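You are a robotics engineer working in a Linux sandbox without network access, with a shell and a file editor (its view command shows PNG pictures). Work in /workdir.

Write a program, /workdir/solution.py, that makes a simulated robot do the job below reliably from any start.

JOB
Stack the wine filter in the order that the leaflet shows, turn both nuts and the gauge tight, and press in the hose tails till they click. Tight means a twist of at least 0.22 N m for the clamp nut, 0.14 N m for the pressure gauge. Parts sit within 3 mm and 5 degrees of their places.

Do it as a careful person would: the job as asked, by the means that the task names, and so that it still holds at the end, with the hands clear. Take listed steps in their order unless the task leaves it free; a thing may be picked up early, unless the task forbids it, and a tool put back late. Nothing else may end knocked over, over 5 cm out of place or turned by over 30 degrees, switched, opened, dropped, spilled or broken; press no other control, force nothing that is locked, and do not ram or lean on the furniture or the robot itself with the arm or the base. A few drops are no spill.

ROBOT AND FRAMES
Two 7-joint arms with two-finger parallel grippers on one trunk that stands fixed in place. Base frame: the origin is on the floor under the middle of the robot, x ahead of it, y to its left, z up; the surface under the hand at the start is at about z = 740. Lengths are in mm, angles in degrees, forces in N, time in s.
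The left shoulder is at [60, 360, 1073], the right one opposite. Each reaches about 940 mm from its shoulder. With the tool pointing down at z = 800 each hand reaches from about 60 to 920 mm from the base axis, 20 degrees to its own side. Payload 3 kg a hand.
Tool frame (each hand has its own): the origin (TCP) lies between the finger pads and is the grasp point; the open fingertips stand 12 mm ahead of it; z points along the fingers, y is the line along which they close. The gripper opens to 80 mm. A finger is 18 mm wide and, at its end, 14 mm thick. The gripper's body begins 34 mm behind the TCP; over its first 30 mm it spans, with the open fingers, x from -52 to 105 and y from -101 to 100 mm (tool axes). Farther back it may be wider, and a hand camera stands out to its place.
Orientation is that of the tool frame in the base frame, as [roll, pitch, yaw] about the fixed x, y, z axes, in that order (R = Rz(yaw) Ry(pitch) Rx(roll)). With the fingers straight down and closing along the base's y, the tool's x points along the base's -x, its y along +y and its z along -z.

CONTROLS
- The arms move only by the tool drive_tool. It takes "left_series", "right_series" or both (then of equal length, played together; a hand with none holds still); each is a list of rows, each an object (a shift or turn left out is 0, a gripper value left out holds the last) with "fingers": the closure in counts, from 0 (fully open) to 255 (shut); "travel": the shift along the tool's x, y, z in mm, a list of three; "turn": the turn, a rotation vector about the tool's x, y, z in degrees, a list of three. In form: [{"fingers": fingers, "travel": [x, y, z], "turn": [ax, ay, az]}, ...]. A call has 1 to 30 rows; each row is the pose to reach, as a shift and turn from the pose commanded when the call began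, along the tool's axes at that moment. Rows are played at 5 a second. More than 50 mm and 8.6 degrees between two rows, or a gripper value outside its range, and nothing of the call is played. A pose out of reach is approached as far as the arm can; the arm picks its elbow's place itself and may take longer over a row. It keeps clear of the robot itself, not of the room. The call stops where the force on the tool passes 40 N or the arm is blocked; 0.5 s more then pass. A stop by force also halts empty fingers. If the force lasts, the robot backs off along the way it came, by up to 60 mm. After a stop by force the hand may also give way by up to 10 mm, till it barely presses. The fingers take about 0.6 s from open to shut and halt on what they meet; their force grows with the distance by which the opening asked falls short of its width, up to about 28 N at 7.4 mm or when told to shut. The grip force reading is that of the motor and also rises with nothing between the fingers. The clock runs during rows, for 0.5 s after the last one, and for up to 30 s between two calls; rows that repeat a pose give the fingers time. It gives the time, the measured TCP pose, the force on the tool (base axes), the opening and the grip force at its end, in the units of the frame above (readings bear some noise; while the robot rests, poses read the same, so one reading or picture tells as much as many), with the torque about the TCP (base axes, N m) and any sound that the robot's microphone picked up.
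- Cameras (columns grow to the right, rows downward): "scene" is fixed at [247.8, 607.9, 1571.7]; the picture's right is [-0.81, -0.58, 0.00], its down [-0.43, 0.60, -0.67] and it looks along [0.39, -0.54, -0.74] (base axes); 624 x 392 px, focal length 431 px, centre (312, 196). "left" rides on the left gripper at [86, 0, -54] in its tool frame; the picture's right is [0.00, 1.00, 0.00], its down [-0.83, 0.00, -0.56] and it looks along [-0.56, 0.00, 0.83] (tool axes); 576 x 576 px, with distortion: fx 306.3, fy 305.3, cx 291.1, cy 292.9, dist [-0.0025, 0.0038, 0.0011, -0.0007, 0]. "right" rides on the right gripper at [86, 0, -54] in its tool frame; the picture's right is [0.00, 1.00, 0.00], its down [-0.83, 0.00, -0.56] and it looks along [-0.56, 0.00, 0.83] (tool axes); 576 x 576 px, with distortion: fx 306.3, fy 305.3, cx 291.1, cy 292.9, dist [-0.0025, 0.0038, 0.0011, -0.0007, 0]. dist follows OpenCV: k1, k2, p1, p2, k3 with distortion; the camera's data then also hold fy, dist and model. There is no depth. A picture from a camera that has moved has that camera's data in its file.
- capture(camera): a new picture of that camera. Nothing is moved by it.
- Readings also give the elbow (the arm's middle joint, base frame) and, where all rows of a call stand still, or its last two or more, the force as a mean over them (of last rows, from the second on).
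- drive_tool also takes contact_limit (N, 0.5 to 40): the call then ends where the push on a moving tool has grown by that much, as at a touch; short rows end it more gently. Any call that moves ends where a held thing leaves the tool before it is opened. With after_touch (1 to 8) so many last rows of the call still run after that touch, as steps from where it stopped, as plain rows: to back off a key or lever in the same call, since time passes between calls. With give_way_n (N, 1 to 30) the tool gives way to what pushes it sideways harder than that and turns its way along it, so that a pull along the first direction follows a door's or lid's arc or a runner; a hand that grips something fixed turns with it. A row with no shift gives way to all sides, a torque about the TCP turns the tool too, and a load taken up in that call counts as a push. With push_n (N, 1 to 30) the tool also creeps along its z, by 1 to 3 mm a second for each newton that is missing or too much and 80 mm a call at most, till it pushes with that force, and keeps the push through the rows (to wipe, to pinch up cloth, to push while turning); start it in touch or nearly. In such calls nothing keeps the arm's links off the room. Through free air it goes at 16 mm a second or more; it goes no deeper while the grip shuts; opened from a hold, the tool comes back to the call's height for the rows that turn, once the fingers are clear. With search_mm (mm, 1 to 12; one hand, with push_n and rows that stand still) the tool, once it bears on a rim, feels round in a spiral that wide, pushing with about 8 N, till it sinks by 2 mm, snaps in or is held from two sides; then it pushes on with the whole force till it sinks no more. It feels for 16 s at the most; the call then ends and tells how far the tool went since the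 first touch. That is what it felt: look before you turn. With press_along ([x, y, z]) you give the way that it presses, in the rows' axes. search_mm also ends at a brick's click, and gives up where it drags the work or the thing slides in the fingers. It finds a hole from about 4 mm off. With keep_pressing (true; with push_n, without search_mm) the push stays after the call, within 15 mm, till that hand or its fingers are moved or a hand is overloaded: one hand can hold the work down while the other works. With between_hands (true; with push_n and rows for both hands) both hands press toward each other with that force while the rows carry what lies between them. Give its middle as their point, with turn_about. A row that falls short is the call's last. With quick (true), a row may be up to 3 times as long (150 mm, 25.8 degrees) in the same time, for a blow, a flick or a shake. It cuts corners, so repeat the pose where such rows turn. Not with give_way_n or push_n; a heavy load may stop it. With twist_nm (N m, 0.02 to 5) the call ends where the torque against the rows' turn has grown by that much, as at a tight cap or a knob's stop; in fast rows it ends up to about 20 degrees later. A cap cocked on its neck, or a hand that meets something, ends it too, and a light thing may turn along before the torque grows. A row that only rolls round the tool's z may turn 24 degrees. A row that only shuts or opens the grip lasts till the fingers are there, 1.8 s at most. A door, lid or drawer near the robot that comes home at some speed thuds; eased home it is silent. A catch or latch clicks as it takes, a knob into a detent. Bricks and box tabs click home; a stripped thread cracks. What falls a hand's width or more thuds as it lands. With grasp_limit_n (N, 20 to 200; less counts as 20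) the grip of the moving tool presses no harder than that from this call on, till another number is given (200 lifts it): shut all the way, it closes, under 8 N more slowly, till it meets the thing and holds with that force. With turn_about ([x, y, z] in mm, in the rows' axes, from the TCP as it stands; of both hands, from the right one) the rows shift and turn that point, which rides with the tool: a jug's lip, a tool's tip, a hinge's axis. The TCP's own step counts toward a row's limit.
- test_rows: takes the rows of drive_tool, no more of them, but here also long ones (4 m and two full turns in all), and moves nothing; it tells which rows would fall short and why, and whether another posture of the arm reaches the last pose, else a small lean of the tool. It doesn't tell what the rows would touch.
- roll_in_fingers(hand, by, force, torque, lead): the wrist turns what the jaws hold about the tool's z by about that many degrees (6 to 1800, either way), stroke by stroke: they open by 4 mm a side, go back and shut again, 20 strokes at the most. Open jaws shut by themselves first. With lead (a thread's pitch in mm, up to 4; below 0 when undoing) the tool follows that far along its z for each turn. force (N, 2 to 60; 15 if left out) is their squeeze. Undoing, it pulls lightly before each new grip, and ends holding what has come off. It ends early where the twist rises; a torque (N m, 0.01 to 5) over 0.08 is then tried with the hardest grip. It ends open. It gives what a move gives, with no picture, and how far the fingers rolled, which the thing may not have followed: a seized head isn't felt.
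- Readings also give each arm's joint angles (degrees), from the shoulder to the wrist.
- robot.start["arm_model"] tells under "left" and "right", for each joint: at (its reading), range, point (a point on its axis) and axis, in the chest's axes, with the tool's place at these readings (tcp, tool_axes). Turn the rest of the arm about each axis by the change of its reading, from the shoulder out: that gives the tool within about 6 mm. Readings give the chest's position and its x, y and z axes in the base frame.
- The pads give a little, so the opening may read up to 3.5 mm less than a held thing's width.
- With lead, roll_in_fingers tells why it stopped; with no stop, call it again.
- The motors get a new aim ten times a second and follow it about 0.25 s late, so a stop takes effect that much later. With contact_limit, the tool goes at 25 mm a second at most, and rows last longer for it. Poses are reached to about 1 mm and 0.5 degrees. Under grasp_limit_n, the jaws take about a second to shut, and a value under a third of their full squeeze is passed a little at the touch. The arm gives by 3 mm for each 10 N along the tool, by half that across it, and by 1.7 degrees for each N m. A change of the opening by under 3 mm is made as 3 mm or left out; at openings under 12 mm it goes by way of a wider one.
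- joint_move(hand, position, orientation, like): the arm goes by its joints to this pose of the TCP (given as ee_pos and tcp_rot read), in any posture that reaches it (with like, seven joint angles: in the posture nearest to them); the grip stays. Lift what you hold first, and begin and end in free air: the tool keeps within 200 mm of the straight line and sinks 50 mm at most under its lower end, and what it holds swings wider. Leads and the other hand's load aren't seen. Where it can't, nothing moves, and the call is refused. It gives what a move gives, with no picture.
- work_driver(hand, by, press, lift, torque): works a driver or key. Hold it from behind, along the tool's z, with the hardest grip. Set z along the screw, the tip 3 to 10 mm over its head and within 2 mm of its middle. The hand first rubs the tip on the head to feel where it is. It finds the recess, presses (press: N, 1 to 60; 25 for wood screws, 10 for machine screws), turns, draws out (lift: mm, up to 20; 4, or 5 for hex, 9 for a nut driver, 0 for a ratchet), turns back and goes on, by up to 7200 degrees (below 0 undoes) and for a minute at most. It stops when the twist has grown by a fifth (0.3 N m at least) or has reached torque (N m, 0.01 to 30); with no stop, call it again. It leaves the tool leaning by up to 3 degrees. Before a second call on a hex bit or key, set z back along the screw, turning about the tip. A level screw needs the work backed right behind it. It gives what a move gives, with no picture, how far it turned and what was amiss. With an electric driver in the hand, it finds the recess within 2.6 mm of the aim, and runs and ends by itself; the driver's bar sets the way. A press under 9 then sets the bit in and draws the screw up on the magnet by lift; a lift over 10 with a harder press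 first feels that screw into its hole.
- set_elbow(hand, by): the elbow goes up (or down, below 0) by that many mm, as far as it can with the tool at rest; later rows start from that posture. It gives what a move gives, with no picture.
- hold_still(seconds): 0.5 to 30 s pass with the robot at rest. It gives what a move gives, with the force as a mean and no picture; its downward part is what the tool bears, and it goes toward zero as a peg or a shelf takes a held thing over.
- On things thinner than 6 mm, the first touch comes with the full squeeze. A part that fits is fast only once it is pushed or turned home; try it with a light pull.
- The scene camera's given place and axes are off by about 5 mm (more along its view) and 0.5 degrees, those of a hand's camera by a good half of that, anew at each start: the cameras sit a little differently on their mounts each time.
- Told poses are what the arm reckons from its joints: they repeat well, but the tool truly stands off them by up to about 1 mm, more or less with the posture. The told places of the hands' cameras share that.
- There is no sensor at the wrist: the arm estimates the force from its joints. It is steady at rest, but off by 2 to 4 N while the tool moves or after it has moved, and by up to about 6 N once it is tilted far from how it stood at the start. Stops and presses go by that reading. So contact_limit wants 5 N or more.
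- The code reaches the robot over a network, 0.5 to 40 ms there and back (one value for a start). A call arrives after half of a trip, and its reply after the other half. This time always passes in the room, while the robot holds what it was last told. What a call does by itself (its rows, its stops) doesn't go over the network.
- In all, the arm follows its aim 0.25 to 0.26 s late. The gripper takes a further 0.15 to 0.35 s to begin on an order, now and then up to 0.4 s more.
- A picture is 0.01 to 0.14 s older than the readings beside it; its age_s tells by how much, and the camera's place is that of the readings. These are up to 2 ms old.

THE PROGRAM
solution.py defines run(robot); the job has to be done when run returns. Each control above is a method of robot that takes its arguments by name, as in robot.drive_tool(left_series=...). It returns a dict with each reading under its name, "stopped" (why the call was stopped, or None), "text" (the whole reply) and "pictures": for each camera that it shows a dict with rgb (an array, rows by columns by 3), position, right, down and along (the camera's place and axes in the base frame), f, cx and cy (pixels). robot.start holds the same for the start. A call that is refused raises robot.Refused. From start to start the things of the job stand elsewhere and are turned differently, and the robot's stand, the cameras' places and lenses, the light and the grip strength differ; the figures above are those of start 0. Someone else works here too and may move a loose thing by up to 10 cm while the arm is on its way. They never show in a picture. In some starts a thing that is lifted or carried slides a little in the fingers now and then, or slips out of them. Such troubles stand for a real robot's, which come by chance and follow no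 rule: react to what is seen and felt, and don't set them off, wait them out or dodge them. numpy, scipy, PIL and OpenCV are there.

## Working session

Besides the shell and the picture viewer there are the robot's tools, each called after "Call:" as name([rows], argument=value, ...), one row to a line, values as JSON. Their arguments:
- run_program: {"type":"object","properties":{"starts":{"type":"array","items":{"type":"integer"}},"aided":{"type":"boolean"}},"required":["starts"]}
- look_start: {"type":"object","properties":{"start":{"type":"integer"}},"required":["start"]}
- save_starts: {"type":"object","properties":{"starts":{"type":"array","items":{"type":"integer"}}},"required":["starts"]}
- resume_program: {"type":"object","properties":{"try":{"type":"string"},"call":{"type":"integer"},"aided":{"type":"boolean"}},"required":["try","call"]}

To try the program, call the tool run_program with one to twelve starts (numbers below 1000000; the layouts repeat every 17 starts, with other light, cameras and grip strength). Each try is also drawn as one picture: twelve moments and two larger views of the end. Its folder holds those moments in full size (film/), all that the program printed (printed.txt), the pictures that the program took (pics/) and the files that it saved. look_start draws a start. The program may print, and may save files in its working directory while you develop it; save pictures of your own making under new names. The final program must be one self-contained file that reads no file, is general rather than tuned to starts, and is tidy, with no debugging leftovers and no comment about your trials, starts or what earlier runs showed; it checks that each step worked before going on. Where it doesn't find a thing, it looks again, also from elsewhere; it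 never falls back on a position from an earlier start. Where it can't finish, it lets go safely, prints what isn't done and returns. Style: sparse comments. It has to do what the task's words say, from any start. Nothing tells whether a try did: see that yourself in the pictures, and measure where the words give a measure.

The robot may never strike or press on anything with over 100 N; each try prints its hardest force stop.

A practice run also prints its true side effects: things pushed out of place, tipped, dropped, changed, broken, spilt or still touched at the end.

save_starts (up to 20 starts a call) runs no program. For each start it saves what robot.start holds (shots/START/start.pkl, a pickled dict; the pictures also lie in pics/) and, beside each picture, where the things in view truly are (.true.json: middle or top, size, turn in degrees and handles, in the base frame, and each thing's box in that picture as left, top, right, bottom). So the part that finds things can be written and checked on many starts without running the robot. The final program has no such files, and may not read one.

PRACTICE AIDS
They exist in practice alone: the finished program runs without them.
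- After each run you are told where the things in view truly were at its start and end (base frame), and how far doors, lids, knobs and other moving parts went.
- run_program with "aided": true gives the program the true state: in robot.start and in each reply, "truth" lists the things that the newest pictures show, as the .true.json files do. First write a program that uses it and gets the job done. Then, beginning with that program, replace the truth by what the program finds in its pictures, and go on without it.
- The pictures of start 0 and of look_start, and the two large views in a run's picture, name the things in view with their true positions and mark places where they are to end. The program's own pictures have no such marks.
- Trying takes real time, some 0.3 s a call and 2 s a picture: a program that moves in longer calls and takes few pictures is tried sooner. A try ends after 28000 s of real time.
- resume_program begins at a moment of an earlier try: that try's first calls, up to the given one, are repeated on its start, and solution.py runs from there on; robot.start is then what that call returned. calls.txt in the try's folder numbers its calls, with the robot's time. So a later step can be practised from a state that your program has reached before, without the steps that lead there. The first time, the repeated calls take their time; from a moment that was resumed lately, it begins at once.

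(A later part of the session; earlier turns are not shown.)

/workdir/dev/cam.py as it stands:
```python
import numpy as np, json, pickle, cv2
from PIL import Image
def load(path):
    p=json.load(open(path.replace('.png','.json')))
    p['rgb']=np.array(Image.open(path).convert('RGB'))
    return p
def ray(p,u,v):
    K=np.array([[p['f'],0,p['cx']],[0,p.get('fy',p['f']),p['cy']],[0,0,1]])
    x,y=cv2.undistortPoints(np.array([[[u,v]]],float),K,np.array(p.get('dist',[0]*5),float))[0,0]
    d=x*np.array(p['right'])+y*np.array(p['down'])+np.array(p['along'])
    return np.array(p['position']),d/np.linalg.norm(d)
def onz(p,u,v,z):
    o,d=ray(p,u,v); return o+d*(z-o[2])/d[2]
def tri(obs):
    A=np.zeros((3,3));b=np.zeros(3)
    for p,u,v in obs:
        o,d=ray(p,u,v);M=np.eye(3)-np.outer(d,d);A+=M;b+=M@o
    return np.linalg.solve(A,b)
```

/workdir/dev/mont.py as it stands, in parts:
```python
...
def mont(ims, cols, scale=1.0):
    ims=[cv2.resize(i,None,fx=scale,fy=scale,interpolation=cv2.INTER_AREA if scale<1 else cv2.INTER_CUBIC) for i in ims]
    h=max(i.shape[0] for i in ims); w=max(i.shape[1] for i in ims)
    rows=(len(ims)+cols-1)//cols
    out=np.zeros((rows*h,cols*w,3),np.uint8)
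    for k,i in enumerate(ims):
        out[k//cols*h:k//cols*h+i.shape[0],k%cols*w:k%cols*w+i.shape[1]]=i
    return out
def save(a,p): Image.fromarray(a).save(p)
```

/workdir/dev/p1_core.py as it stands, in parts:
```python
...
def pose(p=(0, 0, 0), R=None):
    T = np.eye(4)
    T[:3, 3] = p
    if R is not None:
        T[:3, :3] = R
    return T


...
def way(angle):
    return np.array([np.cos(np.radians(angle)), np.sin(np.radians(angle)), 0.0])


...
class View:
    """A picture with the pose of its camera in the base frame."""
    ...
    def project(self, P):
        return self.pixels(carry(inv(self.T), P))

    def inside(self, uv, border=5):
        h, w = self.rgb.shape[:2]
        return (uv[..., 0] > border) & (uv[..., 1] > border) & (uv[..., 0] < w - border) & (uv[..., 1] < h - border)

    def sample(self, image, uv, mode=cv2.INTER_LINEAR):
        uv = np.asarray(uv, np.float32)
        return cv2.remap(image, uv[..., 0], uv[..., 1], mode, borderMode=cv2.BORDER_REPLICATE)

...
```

```bash
cd /workdir && cat dev/p2_shapes.py dev/lib1.py dev/dbg.py dev/mont.py dev/e8.py
```

```text
# ---------------------------------------------------------------- the kit

ROD_SPAN, ROD_TOP = 65.0, 138.0
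DECK, FIRST_TOP, RECESS = 16.0, 30.0, 4.2
PLATE, HEAD, HEAD_BOSS = 14.5, 14.2, 25.7
PORT_AT, PORT_TOP = {"red": (-65.0, 52.0), "green": (-65.0, -52.0)}, 29.0
GROOVES = (7.45, 13.5, 19.5)


def turned_part(*sections):
    shape = Shape()
    for r, z0, z1, weight in sections:
        shape.solids.append(cylinder(r, z0, z1))
        shape.flank(r, z0, z1, n=int(2 + (z1 - z0) / 2), weight=weight)
    return shape


def disc_shape():
    shape = Shape()
    shape.ring(23.5, 4.3, n=64)
    shape.ring(23.5, 0.2, n=64, weight=0.6)
    shape.solids.append(cylinder(23.5, 0, 4.5))
    return shape


def plate_shape(head=False):
    shape, top = Shape(), HEAD if head else PLATE
    shape.lozenge(top)
    shape.lozenge(0.2, weight=0.6)
    for x in (-ROD_SPAN, ROD_SPAN):
        shape.ring(4.45, top, (x, 0), 16)
    shape.solids.append(lambda X: prism(lozenge_side(X[..., 0], X[..., 1]), X[..., 2], 0, top - (not head) * RECESS))
    if head:
        shape.ring(11.9, HEAD_BOSS, n=30)
        shape.ring(5.3, HEAD_BOSS, n=20)
        shape.flank(11.9, top, HEAD_BOSS)
        shape.solids.append(cylinder(11.9, 0, HEAD_BOSS))
    else:
        shape.ring(24.4, top, weight=0.5)
        for r in GROOVES:
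            shape.ring(r, top - RECESS, n=30, dark=True)
        shape.solids.append(lambda X: prism(np.maximum(lozenge_side(X[..., 0], X[..., 1]),
                                                       24.4 - np.hypot(X[..., 0], X[..., 1])), X[..., 2], 0, top))
    return shape


def spacer_shape():
    shape = turned_part((11, 0, 15.7, 1))
    for z in (0.4, 15.5):
        shape.ring(11, z)
        shape.ring(4.55, z, n=24)
    return shape


def nut_shape():
    shape = turned_part((8.4, 0, 8.5, 1), (16, 8.5, 20, 0.5))
    shape.ring(16, 19.8, weight=0.6)
    shape.ring(16, 8.8, weight=0.6)
    shape.ring(4.8, 20, n=24)
    shape.ring(8.4, 0, n=24)
    shape.ring(4.3, 0, n=16)
    return shape


def gauge_shape():
    shape = turned_part((4.65, 0, 9, 1), (8, 9, 19, 0.4), (20, 19, 39, 1))
    shape.ring(20, 19.2, n=48)
    shape.ring(20, 38.4, n=48)
    shape.ring(3.7, 0, n=12)
    return shape


def tail_shape():
    shape = turned_part((5.6, 0, 11.3, 1), (10.8, 11.3, 29, 1), (4.8, 29, 50, 0.7))
    shape.ring(10.8, 11.3)
    shape.ring(10.8, 29)
    shape.ring(4.9, 0, n=14)
    shape.ring(4.1, 50, n=14)
    return shape


def base_shape(grooves=True):
    shape = Shape()
    for side, port in zip((1, -1), PORT_AT.values()):
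        shape.ring(17.75, DECK, port)
        shape.ring(11.85, PORT_TOP, port, 30, weight=0.5)
        shape.ring(5.85, PORT_TOP, port, 20, weight=0.5)
        shape.flank(3.95, 35, ROD_TOP - 3, (0, side * ROD_SPAN), 24, 0.6)
        shape.line((-89.5, side * 94, DECK), (45.3, side * 94, DECK), weight=0.5)
        shape.solids += [cylinder(12, DECK, PORT_TOP, at=port), cylinder(4, DECK, ROD_TOP, at=(0, side * ROD_SPAN))]
    for x in (-89.5, 45.3):
        shape.line((x, -94, DECK), (x, 94, DECK), weight=0.5)
    if grooves:
        for r in GROOVES:
            shape.ring(r, FIRST_TOP - 3.6, n=30, dark=True)
    shape.solids += [block((-89.5, -94, 0), (45.3, 94, DECK)),
                     lambda X: prism(np.maximum(lozenge_side(X[..., 1], X[..., 0]),
                                                24.4 - np.hypot(X[..., 0], X[..., 1])), X[..., 2], 0, FIRST_TOP)]
    return shape


def hand_shape(opening):
    """The fingers and the body, in the tool's frame."""
    shape, y = Shape(), opening / 2
    for s in (1, -1):
        for x, y0, y1, z0, z1 in ((9.5, 0, 14.5, -8, 12), (10, 5, 19, -18, -8), (11, 10, 26, -38, -18)):
            ys = sorted((s * (y + y0), s * (y + y1)))
            shape.solids.append(block((-x, ys[0], z0), (x, ys[1], z1)))
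    shape.solids.append(block((-24, -102, -100), (24, 102, -36)))
    return shape


import time, os, pickle
np.set_printoptions(precision=2,suppress=True,linewidth=170)
DOWN = np.diag([-1., 1, -1])
def down(yaw=0, pitch=0): return turn([0,0,yaw]) @ turn([0,pitch,0]) @ DOWN
def told(p):
    M=np.array([p['right'],p['down'],p['along']]).T; u,_,v=np.linalg.svd(M); return pose(p['position'],u@v)
class A:
    def __init__(s, robot, side):
        s.robot, s.side, s.last = robot, side, dict(robot.start); s.aim = s.T; s.doubt = 0.3
        s.told0 = inv(s.T) @ told(robot.start['pictures'][side]) if side in robot.start['pictures'] else None
    @property
    def T(s): return pose(s.last[s.side+'_ee_pos'], Rotation.from_euler('xyz', s.last[s.side+'_tcp_rot'], degrees=True).as_matrix())
    def call(s, name, tag=None, **kw):
        r = getattr(s.robot, name)(**kw); s.last.update(r)
        if tag or r['stopped']:
            extra = {k: v for k, v in r.items() if not k.startswith(('left_', 'right_', 'chest', 'text', 'pict', 'time', 'stopped', 'left j', 'right j'))}
            print(tag, 't', r['time'], s.T[:3,3], 'err', s.T[:3,3]-s.aim[:3,3], 'F', r[s.side+'_contact_force'], r[s.side+'_torque'], 'w', r[s.side+'_gripper_width'], r[s.side+'_finger_force'], (r['stopped'] or '')[:130], extra or '')
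        return r
    def sync(s): s.aim = s.T; s.doubt = 1
    def go(s, p, R=None, n=None, hold=0, tag=None, fingers=None, **kw):
        R = s.aim[:3,:3] if R is None else R
        D = inv(s.aim) @ pose(p, R); d, w = D[:3,3], turn_of(D[:3,:3])
        n = n or int(max(1, np.ceil(np.linalg.norm(d)/45), np.ceil(np.linalg.norm(w)/8)))
        rows = [dict(travel=list(d*min(k+1,n)/n), turn=list(w*min(k+1,n)/n)) for k in range(n+hold)]
        if fingers is not None:
            for r in rows: r['fingers'] = fingers
        a0 = s.aim; s.aim = pose(p, R)
        r = s.call('drive_tool', tag, **{s.side+'_series': rows}, **kw)
        if r['stopped']:
            u = unit(s.aim[:3,3]-a0[:3,3]); s.aim[:3,3] += u*((s.T[:3,3]-s.aim[:3,3])@u)
        return r
    def by(s, d, **kw): return s.go(s.aim[:3,3]+d, **kw)
    def grip(s, w, tag='grip', **kw): return s.call('drive_tool', tag, **{s.side+'_series': [dict(fingers=int(round(255*(1-w/80))))]}, **kw)
    def look(s, cal=np.zeros(6)):
        p = s.robot.capture(camera=s.side)['pictures'][s.side]; v = View(p, told(p)@nudge(cal)); v.tool = told(p)@inv(s.told0); v.open = s.last[s.side+'_gripper_width']; return v
def locate(v, shape, T, sigma, extra=(), reaches=(6,4,2.5,1.5,1.5)):
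    bl = [(hand_shape(v.open), inv(v.T)@v.tool)] + [(sh, inv(v.T)@t) for sh, t in extra]
    x, sd, met = fit_edges([(v, shape, bl)], lambda x: [inv(v.T)@T@nudge(x)], sigma, reaches)
    print('  fit', x, sd, np.round(met,2)); return T@nudge(x)
import sys,glob,pickle,json; sys.path.insert(0,'/workdir/dev')
from mont import *
from cam import load
np.set_printoptions(precision=2,suppress=True,linewidth=170)
def told(p):
    M=np.array([p['right'],p['down'],p['along']]).T; u,_,v=np.linalg.svd(M); T=np.eye(4); T[:3,:3]=u@v; T[:3,3]=p['position']; return T
def overlay(S,view,items,size=450,pad=14,gain=1.3):
    uvs=[S.visible_edges(view,sh,T,bl)[1] for sh,T,bl in items]; uv=np.vstack(uvs)
    if not len(uv): return np.zeros((size,size,3),np.uint8)
    c=(uv.min(0)+uv.max(0))/2; h=(uv.max(0)-uv.min(0)).max()/2+pad; s=size/(2*h)
    M=np.array([[-s,0,size/2+s*c[0]],[0,-s,size/2+s*c[1]]])
    im=cv2.warpAffine((255*(view.rgb/255.)**(1/gain)).astype(np.uint8),M,(size,size),flags=cv2.INTER_CUBIC)
    for k,u in enumerate(uvs):
        for q in u@M[:,:2].T+M[:,2]: cv2.circle(im,(int(q[0]*16),int(q[1]*16)),16,[(255,0,255),(0,255,255),(255,255,0)][k%3],-1,cv2.LINE_AA,4)
    return im
def fitshape(S,make,views,place,sigma,p0,names,rounds=5):
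    """alternates pose fit and joint shape refinement"""
    from scipy.optimize import least_squares
    p=np.array(p0,float); n=len(sigma); x=np.zeros(n); sigma=np.array(sigma)
    for reach in (5,4,3,2,2,1.5,1.5,1.5):
        shs=make(p); marks=[]
        for v,sh,T in zip(views,shs,place(x)):
            eye=S.inv(T)[:3,3]; E=sh.edges(eye); Ev,uv,nr=S.visible_edges(v,sh,T)
            idx=np.array([np.abs(E-e).sum(1).argmin() for e in Ev])
            off,st=S.nearest_peaks(v.response(uv,nr,Ev[:,7]>0,reach),reach)
            marks.append((idx,uv+off[:,None]*nr,nr,np.sqrt(Ev[:,6]*np.clip((st-1.5)/6,0,1)),eye))
        def res(q):
            shs=make(q[n:])
            r=np.concatenate([((v.pixels(S.carry(T,sh.edges(m[4])[m[0],:3]))-m[1])*m[2]).sum(1)*m[3] for v,sh,T,m in zip(views,shs,place(q[:n]),marks)])
            sc=max(0.4,reach*0.2); r=np.sign(r)*sc*np.sqrt(np.log1p((r/sc)**2))
            return np.r_[r,q[:n]/sigma,(q[n:]-p0)/3]
        r=least_squares(res,np.r_[x,p],max_nfev=6); x,p=r.x[:n],r.x[n:]
    sd=np.sqrt(np.diag(np.linalg.inv(r.jac.T@r.jac)))
    print('rms',np.sqrt(np.mean(r.fun**2)).round(3),' '.join(f'{a}={b:.2f}({c:.2f})' for a,b,c in zip(names,p,sd[n:])))
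    return x,p
import sys, pickle, numpy as np, cv2
from PIL import Image
def mont(ims, cols, scale=1.0):
    ims=[cv2.resize(i,None,fx=scale,fy=scale,interpolation=cv2.INTER_AREA if scale<1 else cv2.INTER_CUBIC) for i in ims]
    h=max(i.shape[0] for i in ims); w=max(i.shape[1] for i in ims)
    rows=(len(ims)+cols-1)//cols
    out=np.zeros((rows*h,cols*w,3),np.uint8)
    for k,i in enumerate(ims):
        out[k//cols*h:k//cols*h+i.shape[0],k%cols*w:k%cols*w+i.shape[1]]=i
    return out
def save(a,p): Image.fromarray(a).save(p)
def run(robot):
    L, R = A(robot,'left'), A(robot,'right'); log=[]
    def view(arm,p,pitch):
        arm.go(p,down(0,pitch),hold=2); pic=robot.capture(camera=arm.side)['pictures'][arm.side]
        log.append(dict(side=arm.side,T=arm.T,pic=pic)); e=np.linalg.norm(arm.T[:3,3]-p)
        if e>3: print('short',p,e)
    view(L,[540,500,1060],12); view(R,[540,-440,1060],12)
    view(R,[760,-440,1040],0); view(R,[740,-130,1040],0); view(R,[540,-110,1060],12); R.go([400,-520,1060],down(0))
    view(L,[760,520,1040],0); view(L,[740,190,1040],0); view(L,[540,170,1060],12)
    pickle.dump((robot.start,log),open('log.pkl','wb'))
```

```bash
cd /workdir && cat > dev/v_surv.py <<'E'
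import sys,pickle; sys.path.insert(0,'/workdir/dev')
from mont import *
s=int(sys.argv[1]); st,log=pickle.load(open(f'runs/010_start{s}/log.pkl','rb'))
save(mont([l['pic']['rgb'] for l in log]+[st['pictures']['scene']['rgb']],3,1.0),'view/a.png')
E
python dev/v_surv.py 2; cat shots/2/pics/*scene*.true.json | head -80
```

```text
{"time_s": 0.0, "things": [{"name": "white filter disc", "centre": [601.0, -185.0, 759.0], "size": [47.0, 47.0, 4.0], "yaw": -90.0, "tilt": 0, "foot_top_z": [757.0, 762.0], "box": [361, 117, 376, 126]}, {"name": "blue filter plate", "centre": [709.0, 541.0, 747.0], "size": [154.0, 58.0, 15.0], "yaw": 162.0, "tilt": 0, "foot_top_z": [740.0, 755.0], "box": [170, 234, 209, 277]}, {"name": "white filter disc", "centre": [664.0, -150.0, 759.0], "size": [47.0, 47.0, 4.0], "yaw": -90.0, "tilt": 0, "foot_top_z": [757.0, 762.0], "box": [339, 117, 353, 126]}, {"name": "yellow filter plate", "centre": [783.0, 137.0, 747.0], "size": [154.0, 58.0, 15.0], "yaw": 64.0, "tilt": 0, "foot_top_z": [740.0, 755.0], "box": [239, 147, 286, 170]}, {"name": "black filter disc", "centre": [601.0, -255.0, 759.0], "size": [47.0, 47.0, 4.0], "yaw": -90.0, "tilt": 0, "foot_top_z": [757.0, 762.0], "box": [371, 107, 386, 116]}, {"name": "blue filter plate", "centre": [578.0, 340.0, 747.0], "size": [154.0, 58.0, 15.0], "yaw": -158.0, "tilt": 0, "foot_top_z": [740.0, 755.0], "box": [252, 215, 312, 236]}, {"name": "brown filter disc", "centre": [601.0, -115.0, 759.0], "size": [47.0, 47.0, 4.0], "yaw": -90.0, "tilt": 0, "foot_top_z": [757.0, 762.0], "box": [351, 128, 366, 137]}, {"name": "yellow filter plate", "centre": [613.0, 692.0, 747.0], "size": [154.0, 58.0, 15.0], "yaw": 172.0, "tilt": 0, "foot_top_z": [740.0, 755.0], "box": [151, 295, 203, 340]}, {"name": "brown filter disc",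 "centre": [664.0, -220.0, 759.0], "size": [47.0, 47.0, 4.0], "yaw": -90.0, "tilt": 0, "foot_top_z": [757.0, 762.0], "box": [349, 107, 364, 115]}, {"name": "head plate", "centre": [597.0, -18.0, 753.0], "size": [154.0, 58.0, 26.0], "yaw": -161.0, "tilt": 0, "foot_top_z": [740.0, 766.0], "box": [319, 144, 370, 160]}, {"name": "spacer", "centre": [489.0, -251.0, 748.0], "size": [22.0, 22.0, 16.0], "yaw": -34.0, "tilt": 0, "foot_top_z": [740.0, 756.0], "box": [406, 121, 413, 129]}, {"name": "spacer", "centre": [640.0, -372.0, 748.0], "size": [22.0, 22.0, 16.0], "yaw": 55.0, "tilt": 0, "foot_top_z": [740.0, 756.0], "box": [380, 92, 387, 99]}, {"name": "clamp nut", "centre": [743.0, -85.0, 755.0], "size": [34.0, 34.0, 20.0], "yaw": 126.0, "tilt": 0, "foot_top_z": [745.0, 765.0], "box": [309, 119, 320, 129]}, {"name": "clamp nut", "centre": [887.0, -151.0, 750.0], "size": [34.0, 34.0, 20.0], "yaw": -43.0, "tilt": 0, "foot_top_z": [740.0, 760.0]}, {"name": "pressure gauge", "centre": [883.0, -78.0, 759.0], "size": [40.0, 40.0, 39.0], "yaw": 101.0, "tilt": 0, "foot_top_z": [740.0, 779.0], "box": [270, 105, 281, 117]}, {"name": "red hose tail", "centre": [778.0, -18.0, 751.0], "size": [22.0, 22.0, 50.0], "yaw": 79.0, "tilt": 90, "foot_top_z": [740.0, 762.0], "box": [287, 128, 300, 137]}]}
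```

View /workdir/view/a.png

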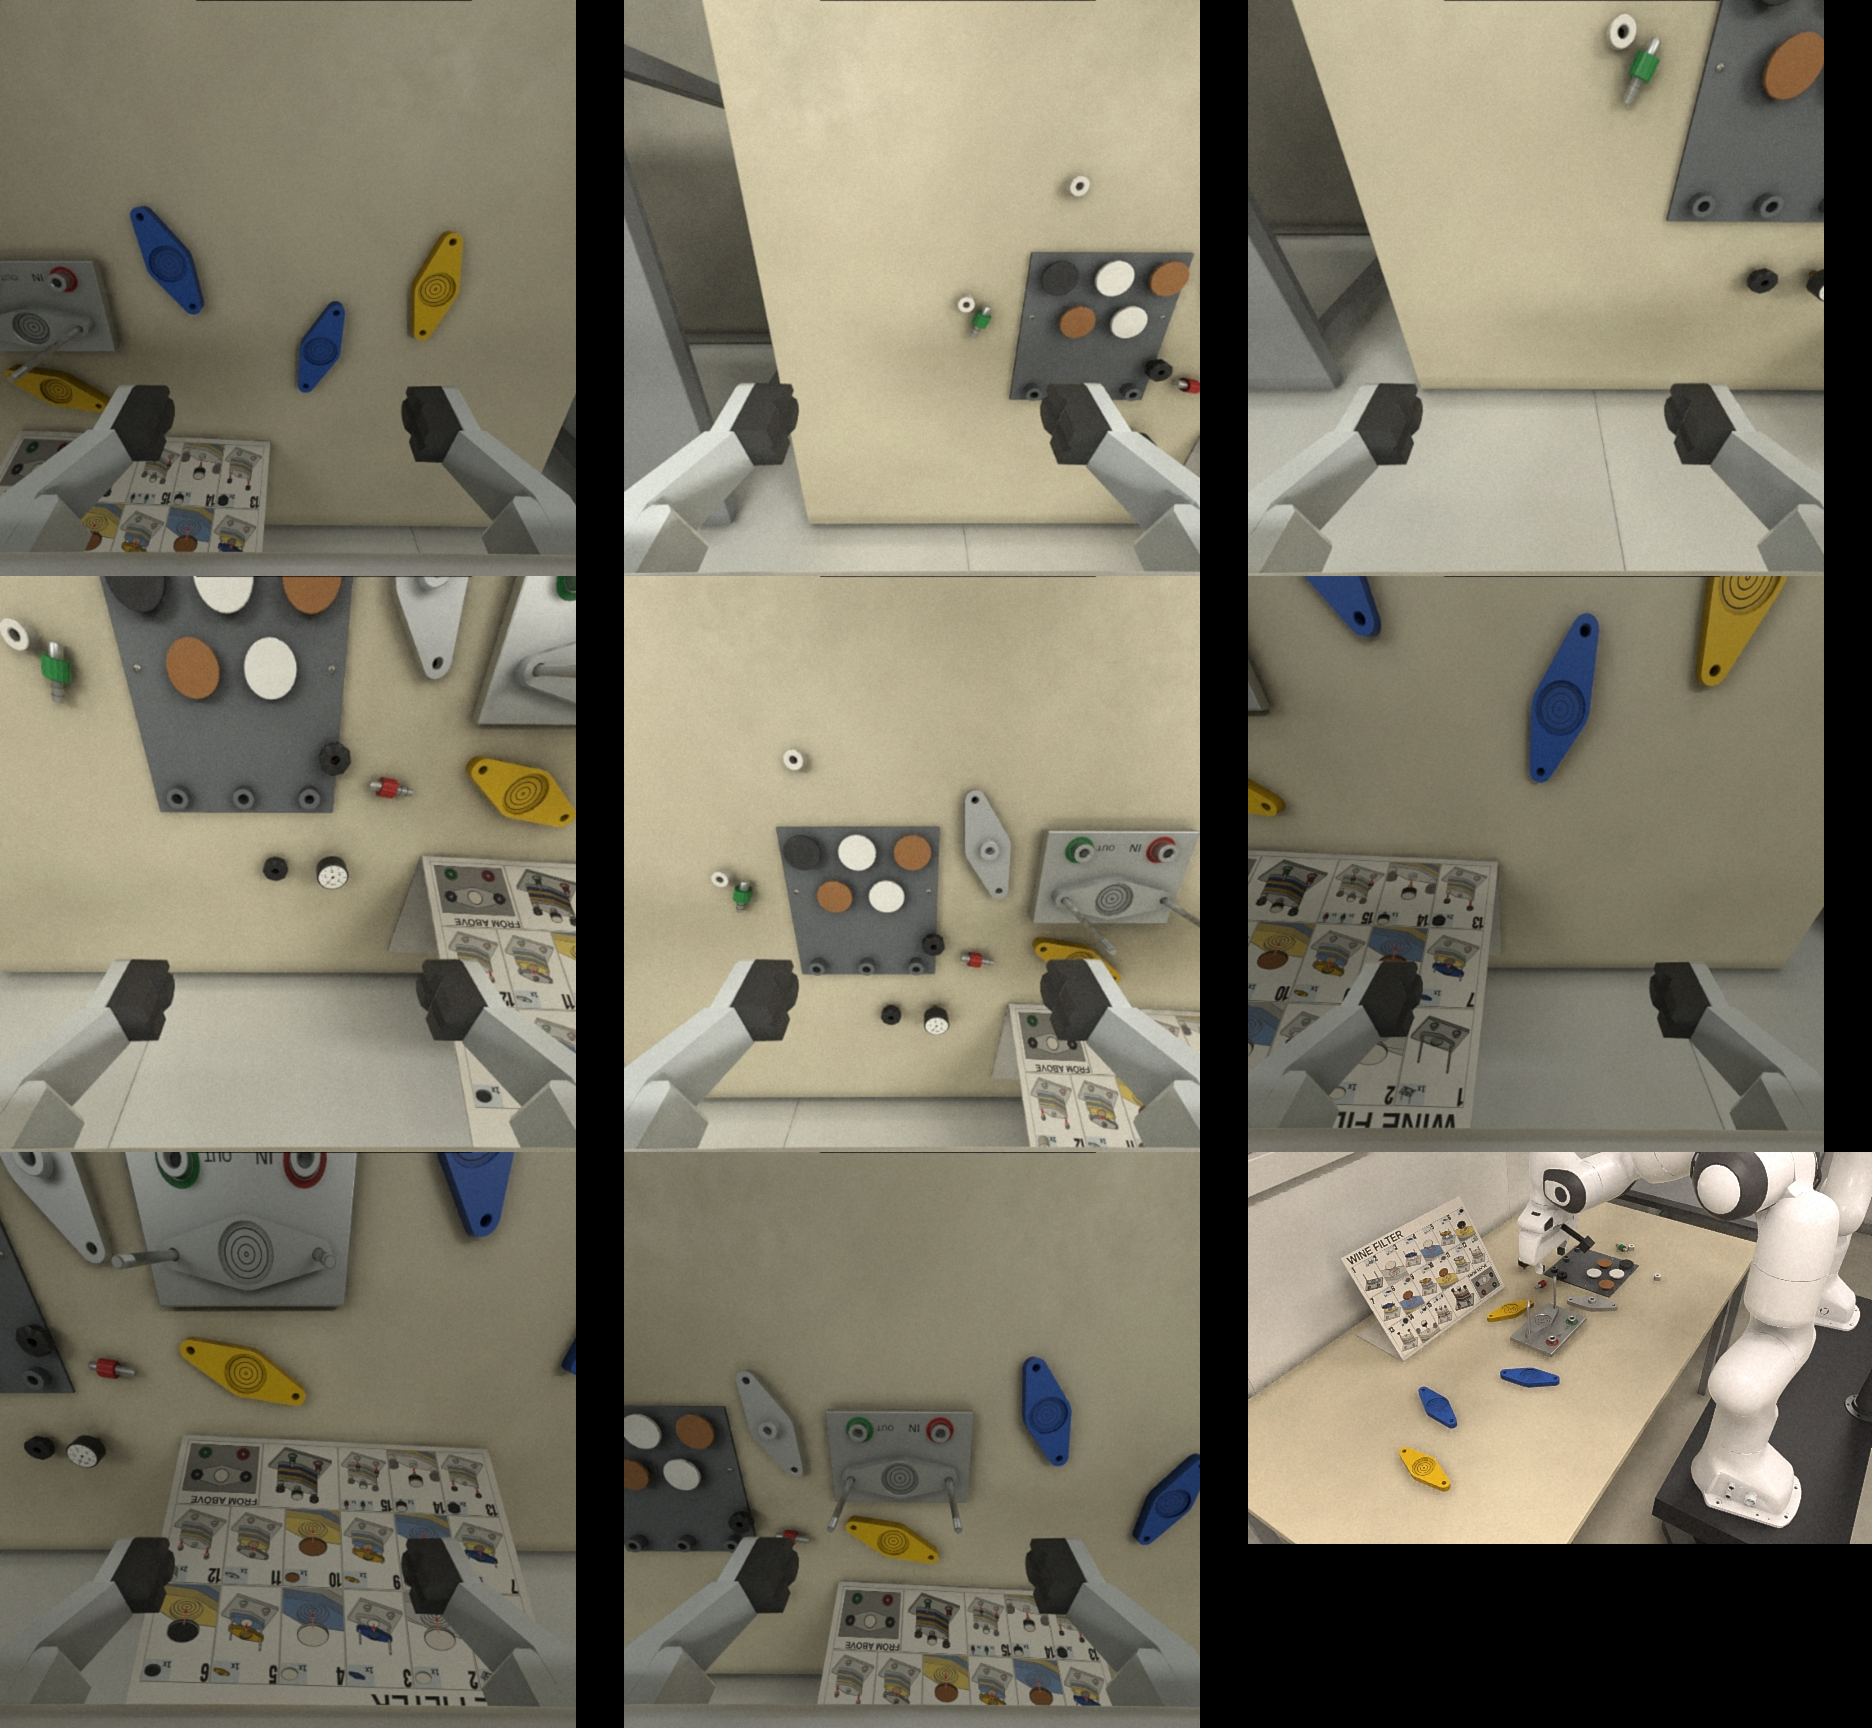

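```bash
cd /workdir && cat > dev/v2.py <<'E'
import sys,pickle; sys.path.insert(0,'/workdir/dev')
from mont import *
ims=[]
for s in range(12):
    st,log=pickle.load(open(f'runs/010_start{s}/log.pkl','rb')); ims.append(log[4]['pic']['rgb'])
save(mont(ims,4,0.8),'view/a.png')
st=pickle.load(open('shots/0/start.pkl','rb'))
for side in ('left','right'):
    m=st['arm_model'][side]
    print(side,m if side=='left' else [j['range'] for j in m['joints']] if 'joints' in m else m)
E
python dev/v2.py
```

```text
left {'at': [29.97, 21.25, 7.89, 94.27, -3.15, 64.69, 38.7], 'range': [[-164.0, 164.0], [-99.0, 99.0], [-164.0, 164.0], [6.0, 174.0], [-164.0, 164.0], [-33.0, 179.0], [-209.0, 119.0]], 'point': [[60.0, 360.0, 0.0], [60.0, 360.0, 0.0], [159.2, 302.8, 294.5], [219.5, 254.9, 264.9], [520.9, 19.5, 175.3], [520.9, 19.5, 175.3], [589.6, -35.5, 68.3]], 'axis': [[0.0, 0.0, -1.0], [0.4995, 0.8663, 0.0], [-0.314, 0.181, -0.932], [0.6056, 0.7942, -0.0498], [-0.7058, 0.565, 0.4274], [0.6249, 0.7807, -0.0001], [0.0, 0.0001, 1.0]], 'slides': [False, False, False, False, False, False, False], 'tcp': [589.6, -35.5, -31.7], 'tool_axes': [[-1.0, -0.0004, 0.0], [-0.0004, 1.0, -0.0001], [0.0, -0.0001, -1.0]]}
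right {'at': [-8.36, -15.16, -0.03, 134.2, -0.01, 60.88, -8.42], 'range': [[-164.0, 164.0], [-99.0, 99.0], [-164.0, 164.0], [6.0, 174.0], [-164.0, 164.0], [-33.0, 179.0], [-209.0, 119.0]], 'point': [[60.0, -360.0, 0.0], [60.0, -360.0, 0.0], [-21.7, -348.0, 305.0], [57.0, -359.6, 326.6], [428.8, -414.4, 212.3], [428.8, -414.4, 212.3], [516.0, -427.3, 105.4]], 'axis': [[0.0, 0.0, 1.0], [0.1455, 0.9894, 0.0], [-0.2587, 0.038, 0.9652], [0.1459, 0.9893, 0.0001], [0.8649, -0.1275, -0.4854], [0.1458, 0.9893, -0.0001], [0.0014, -0.0003, -1.0]], 'slides': [False, False, False, False, False, False, False], 'tcp': [516.1, -427.3, 5.4], 'tool_axes': [[-1.0, -0.0006, -0.0014], [-0.0006, 1.0, -0.0003], [0.0014, -0.0003, -1.0]]}
```

View /workdir/view/a.png

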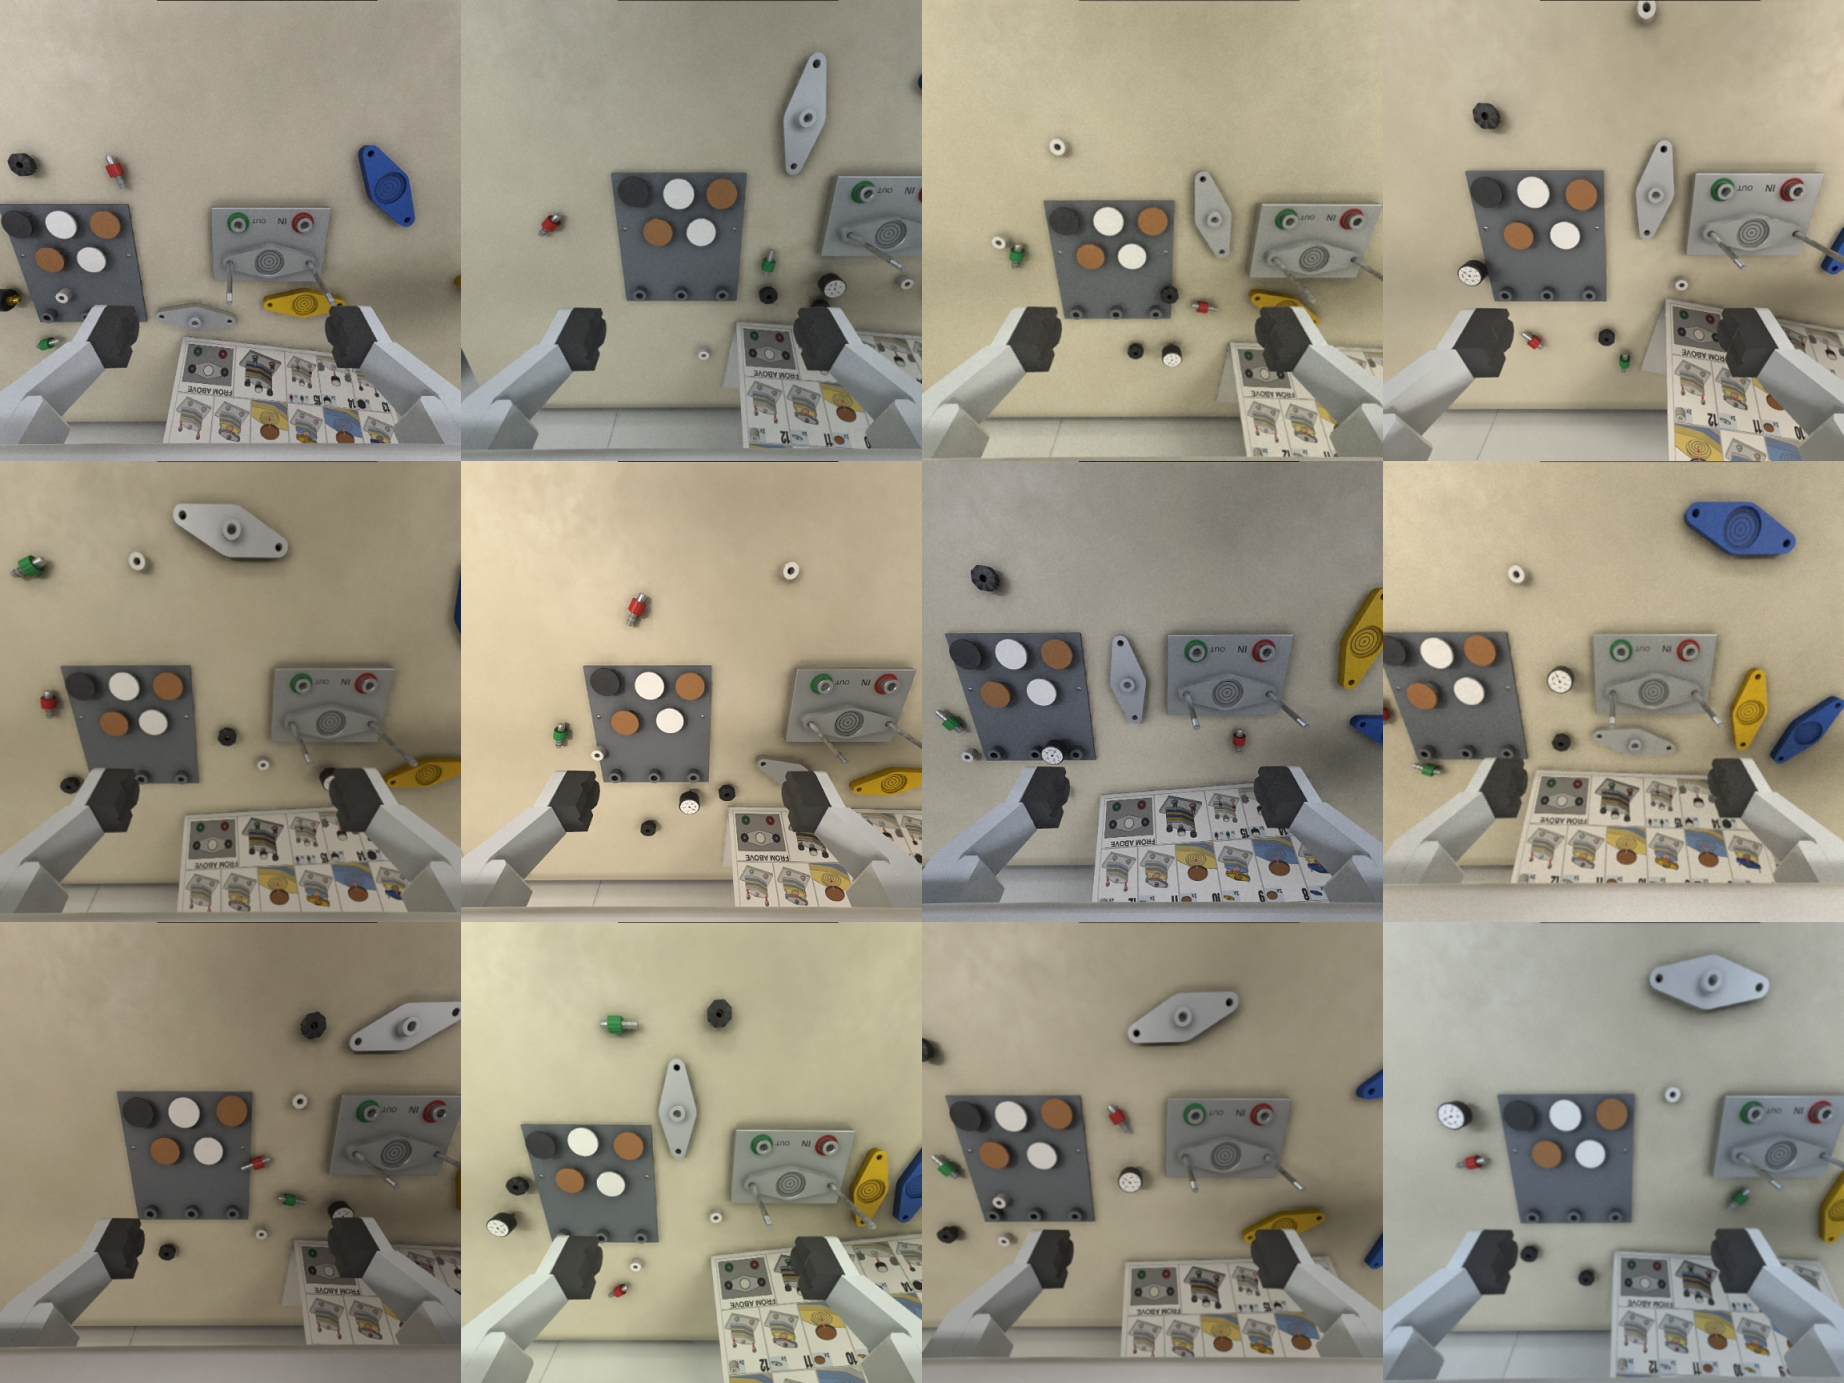

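```bash
cd /workdir && cat > dev/tr.py <<'E'
import json,glob,numpy as np
def truth(s):
    out=[]
    for f in sorted(glob.glob(f'/workdir/shots/{s%17}/pics/*.true.json')):
        for t in json.load(open(f))['things']:
            if not any(o['name']==t['name'] and np.linalg.norm(np.subtract(o['centre'],t['centre']))<3 for o in out): out.append(t)
    return out
E
cat > dev/col.py <<'E'
import sys,pickle; sys.path.insert(0,'/workdir/dev')
from p1_core import *; from tr import truth; from mont import *
np.set_printoptions(precision=2,suppress=True,linewidth=170)
MOUNT=pose([86,0,-54],np.array([[0,1,0],[-.8276,0,-.5613],[-.5613,0,.8276]]).T)
from collections import defaultdict
D=defaultdict(list); ims=[]
for s in range(12):
    st,log=pickle.load(open(f'runs/010_start{s}/log.pkl','rb')); tr=truth(s); tabs=[]
    for l in log:
        v=View(l['pic'],l['T']@MOUNT); L=np.log(v.soft+4)
        top=L[20:200,100:476].reshape(-1,3); tab=np.median(top,0); tabs.append(np.exp(tab))
        if l is log[0] or l is log[1]: ref={**(ref if l is log[1] else {}),l['side']:tab}
        tab=ref[l['side']]
        for t in tr:
            c=np.array(t['centre']); c[2]=t['foot_top_z'][1]; n=t['name']
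            if 'plate' in n: c+=way(t['yaw'])*42
            if n=='spacer': c+=way(90)*8
            if n=='clamp nut': c+=way(90)*10
            uv=v.project(c)
            if v.inside(uv,15) and uv[1]<370: D[n].append(v.sample(L,uv[None,None])[0,0]-tab)
            if n=='black filter disc':
                uv=v.project(c+[110,70,-16])
                if v.inside(uv,15) and uv[1]<370: D['tray'].append(v.sample(L,uv[None,None])[0,0]-tab)
        for uv in np.random.rand(12,2)*[400,200]+[88,10]: D['table'].append(v.sample(L,uv[None,None])[0,0]-tab)
    print(s,np.round([tabs[0],tabs[7],tabs[1],tabs[4]]).astype(int).tolist())
for n,a in D.items():
    a=np.array(a); f=np.c_[a.mean(1),a[:,0]-a[:,1],(a[:,0]+a[:,1])/2-a[:,2]]
    print(f'{n:20s}',len(a),*[np.percentile(f[:,i],[5,25,50,75,95]) for i in range(3)])
E
python dev/col.py; python - <<'E'
import sys; sys.path.insert(0,'/workdir/dev')
from tr import truth
for s in range(17):
    print(s,[(t['name'],t['centre'],t['yaw'],t['size']) for t in truth(s) if not any(k in t['name'] for k in ('disc','plate','spacer','nut','gauge','tail'))],[(t['name'],t['tilt'],t['foot_top_z']) for t in truth(s) if t['tilt'] not in (0,90)])
E
```

```text
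0 [[205, 195, 176], [183, 173, 155], [181, 173, 157], [172, 165, 149]]
1 [[168, 165, 149], [168, 165, 151], [184, 181, 163], [155, 153, 139]]
2 [[137, 132, 110], [138, 132, 110], [213, 203, 170], [189, 180, 150]]
3 [[241, 218, 185], [192, 172, 143], [211, 199, 172], [189, 177, 152]]
4 [[171, 166, 144], [162, 157, 135], [171, 160, 135], [154, 144, 122]]
5 [[206, 195, 168], [222, 209, 179], [235, 217, 183], [197, 181, 152]]
6 [[179, 169, 153], [161, 151, 136], [168, 164, 154], [149, 145, 134]]
7 [[183, 181, 155], [175, 171, 147], [184, 171, 143], [193, 180, 151]]
8 [[169, 163, 142], [174, 166, 145], [176, 162, 138], [142, 130, 108]]
9 [[199, 194, 168], [186, 181, 157], [228, 221, 185], [193, 187, 154]]
10 [[178, 171, 149], [178, 170, 147], [197, 187, 162], [156, 148, 131]]
11 [[192, 186, 171], [179, 174, 159], [186, 188, 178], [168, 170, 162]]
blue filter plate    65 [-0.92 -0.85 -0.76 -0.68 -0.57] [-0.58 -0.55 -0.53 -0.48 -0.37] [-1.05 -1.01 -0.99 -0.96 -0.82]
yellow filter plate  53 [-0.71 -0.61 -0.55 -0.48 -0.42] [0.15 0.16 0.16 0.17 0.18] [1.18 1.31 1.38 1.46 1.54]
table                1152 [-0.75 -0.23 -0.08 -0.    0.06] [-0.07 -0.    0.    0.01  0.01] [-0.19 -0.01  0.    0.01  0.03]
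white filter disc    69 [-0.01  0.06  0.11  0.16  0.21] [-0.04 -0.04 -0.04 -0.03 -0.03] [-0.12 -0.12 -0.12 -0.11 -0.11]
black filter disc    23 [-1.24 -1.16 -1.13 -1.08 -1.05] [-0.06 -0.05 -0.05 -0.04 -0.03] [-0.17 -0.16 -0.15 -0.15 -0.13]
tray                 50 [-0.83 -0.69 -0.65 -0.59 -0.5 ] [-0.09 -0.08 -0.07 -0.07 -0.06] [-0.2  -0.19 -0.19 -0.18 -0.17]
brown filter disc    67 [-0.8  -0.7  -0.65 -0.6  -0.55] [0.28 0.29 0.29 0.3  0.31] [0.42 0.43 0.44 0.45 0.46]
clamp nut            54 [-1.54 -1.44 -1.35 -1.18 -0.9 ] [-0.07 -0.05 -0.04 -0.02 -0.  ] [-0.16 -0.14 -0.13 -0.12 -0.05]
red hose tail        30 [-1.19 -1.11 -0.97 -0.9  -0.64] [0.64 0.96 1.01 1.07 1.17] [0.25 0.42 0.46 0.5  0.53]
head plate           29 [-0.4  -0.26 -0.14 -0.09  0.21] [-0.07 -0.06 -0.05 -0.05 -0.04] [-0.17 -0.16 -0.15 -0.14 -0.13]
spacer               58 [-0.44 -0.16 -0.06  0.07  0.17] [-0.04 -0.03 -0.02 -0.02 -0.01] [-0.11 -0.1  -0.09 -0.08 -0.05]
pressure gauge       31 [-0.89 -0.21 -0.02  0.08  0.18] [-0.04 -0.04 -0.02 -0.01  0.02] [-0.12 -0.11 -0.11 -0.1  -0.07]
green hose tail      2 [-0.94 -0.91 -0.88 -0.84 -0.82] [-0.84 -0.82 -0.79 -0.77 -0.75] [0.02 0.02 0.02 0.02 0.02]
0 [] []
1 [] []
2 [] []
3 [] []
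4 [] []
5 [] []
6 [] []
7 [] []
8 [] []
9 [] []
10 [] []
11 [] []
12 [] []
13 [] [('spacer', 21, [738.0, 763.0])]
14 [] []
15 [] []
16 [] []
```

```bash
cd /workdir && cat > dev/v3.py <<'E'
import sys,pickle; sys.path.insert(0,'/workdir/dev')
from p1_core import *; from tr import truth; from mont import *
MOUNT=pose([86,0,-54],np.array([[0,1,0],[-.8276,0,-.5613],[-.5613,0,.8276]]).T)
def rect(v,O,ex,ey,w,h,res,grid=20):
    a,b=np.meshgrid(np.arange(0,w,res),np.arange(0,h,res)); P=O+a[...,None]*ex+b[...,None]*ey
    im=v.sample(v.rgb,v.project(P),cv2.INTER_CUBIC).copy()
    for k in range(0,int(w),grid): im[:6 if k%100 else 14,int(k/res)]=(255,0,0); im[-6:,int(k/res)]=(255,0,0)
    for k in range(0,int(h),grid): im[int(k/res),:6 if k%100 else 14]=(255,0,0); im[int(k/res),-6:]=(255,0,0)
    return im
ims=[]
for s in (1,3,11):
    st,log=pickle.load(open(f'runs/010_start{s}/log.pkl','rb')); b=[t for t in truth(s) if t['name'].startswith('black')][0]['centre']; print(b)
    for z in (745,757):
        v=View(log[4]['pic'],log[4]['T']@MOUNT)
        ims.append(rect(v,np.array([b[0]-60,b[1]-60,z]),np.array([0,1,0]),np.array([1,0,0]),260,260,0.5))
save(mont(ims[::2]+ims[1::2],3),'view/a.png')
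E
python dev/v3.py
```

```text
[547.0, -204.0, 759.0]
[551.0, -305.0, 759.0]
[551.0, -255.0, 759.0]
```

View /workdir/view/a.png

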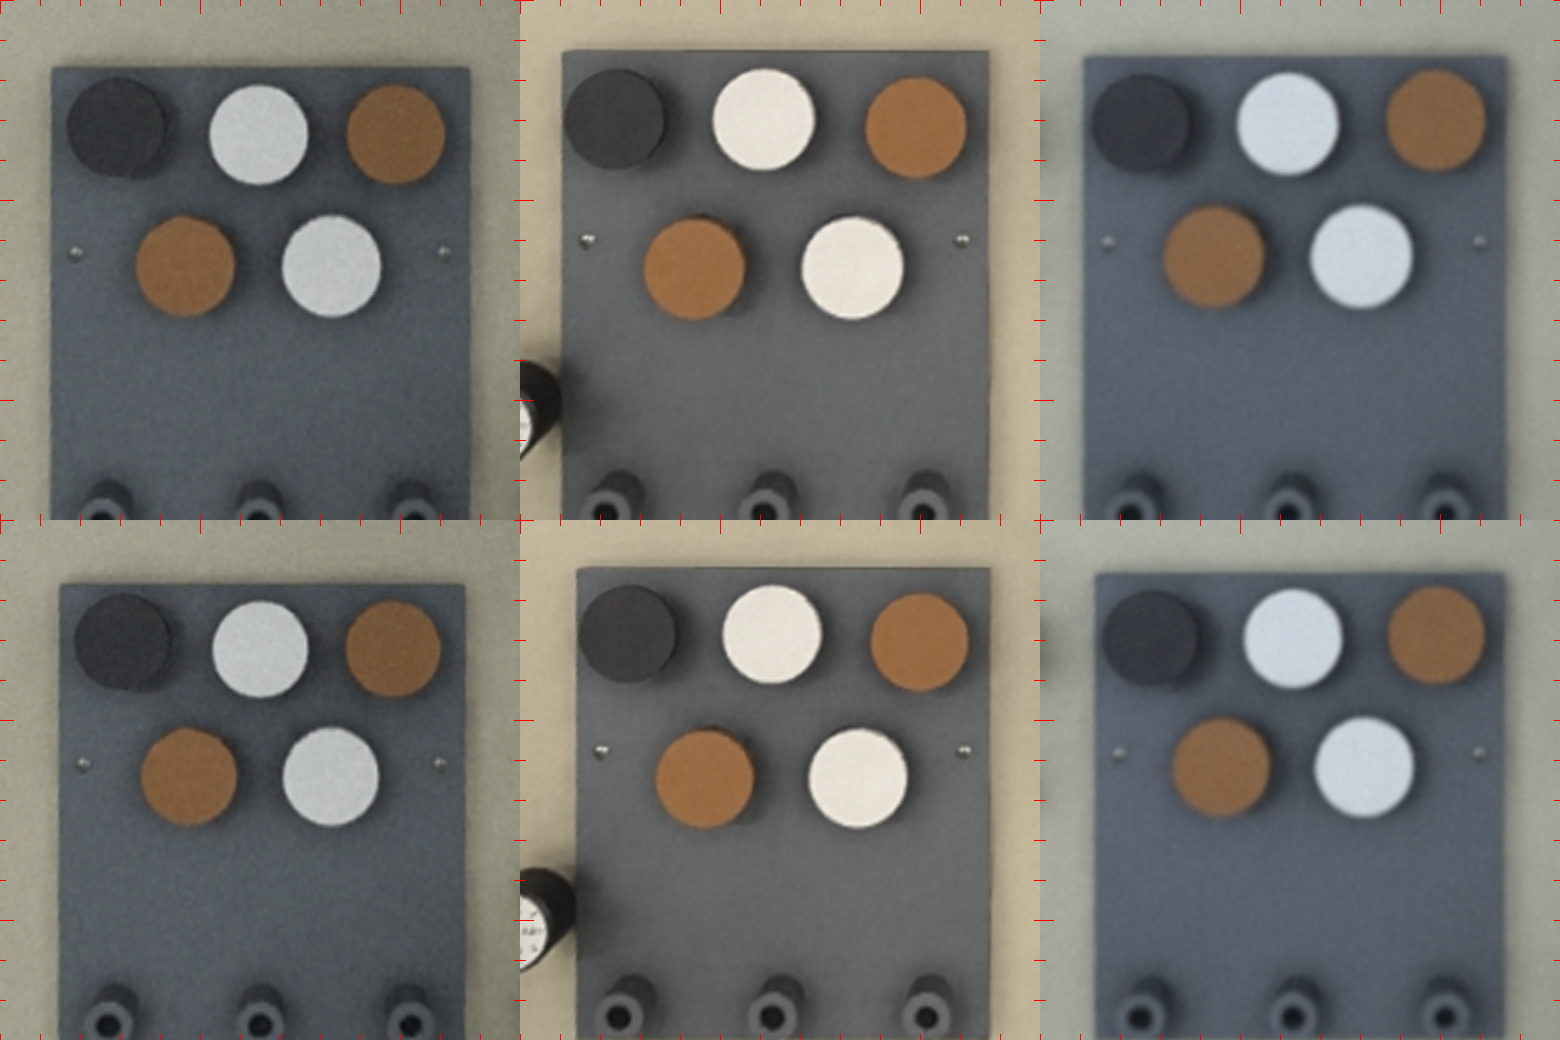

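```bash
cd /workdir && ls runs/004_start0/pics | head -50; python - <<'E'
import sys,glob; sys.path.insert(0,'dev')
from mont import *
fs=sorted(glob.glob('runs/004_start0/pics/*.png')); print(len(fs))
save(mont([np.array(Image.open(f).convert('RGB')) for f in fs if 'scene' not in f][:30],6,0.55),'view/b.png')
E
```

```text
000_left.json
000_left.png
000_right.json
000_right.png
000_scene.json
000_scene.png
003_left.json
003_left.png
006_left.json
006_left.png
008_left.json
008_left.png
010_left.json
010_left.png
013_left.json
013_left.png
015_left.json
015_left.png
016_right.json
016_right.png
021_right.json
021_right.png
024_right.json
024_right.png
026_right.json
026_right.png
028_right.json
028_right.png
031_right.json
031_right.png
034_right.json
034_right.png
036_right.json
036_right.png
040_right.json
040_right.png
044_right.json
044_right.png
046_right.json
046_right.png
050_right.json
050_right.png
053_right.json
053_right.png
055_right.json
055_right.png
059_right.json
059_right.png
063_right.json
063_right.png
33
```

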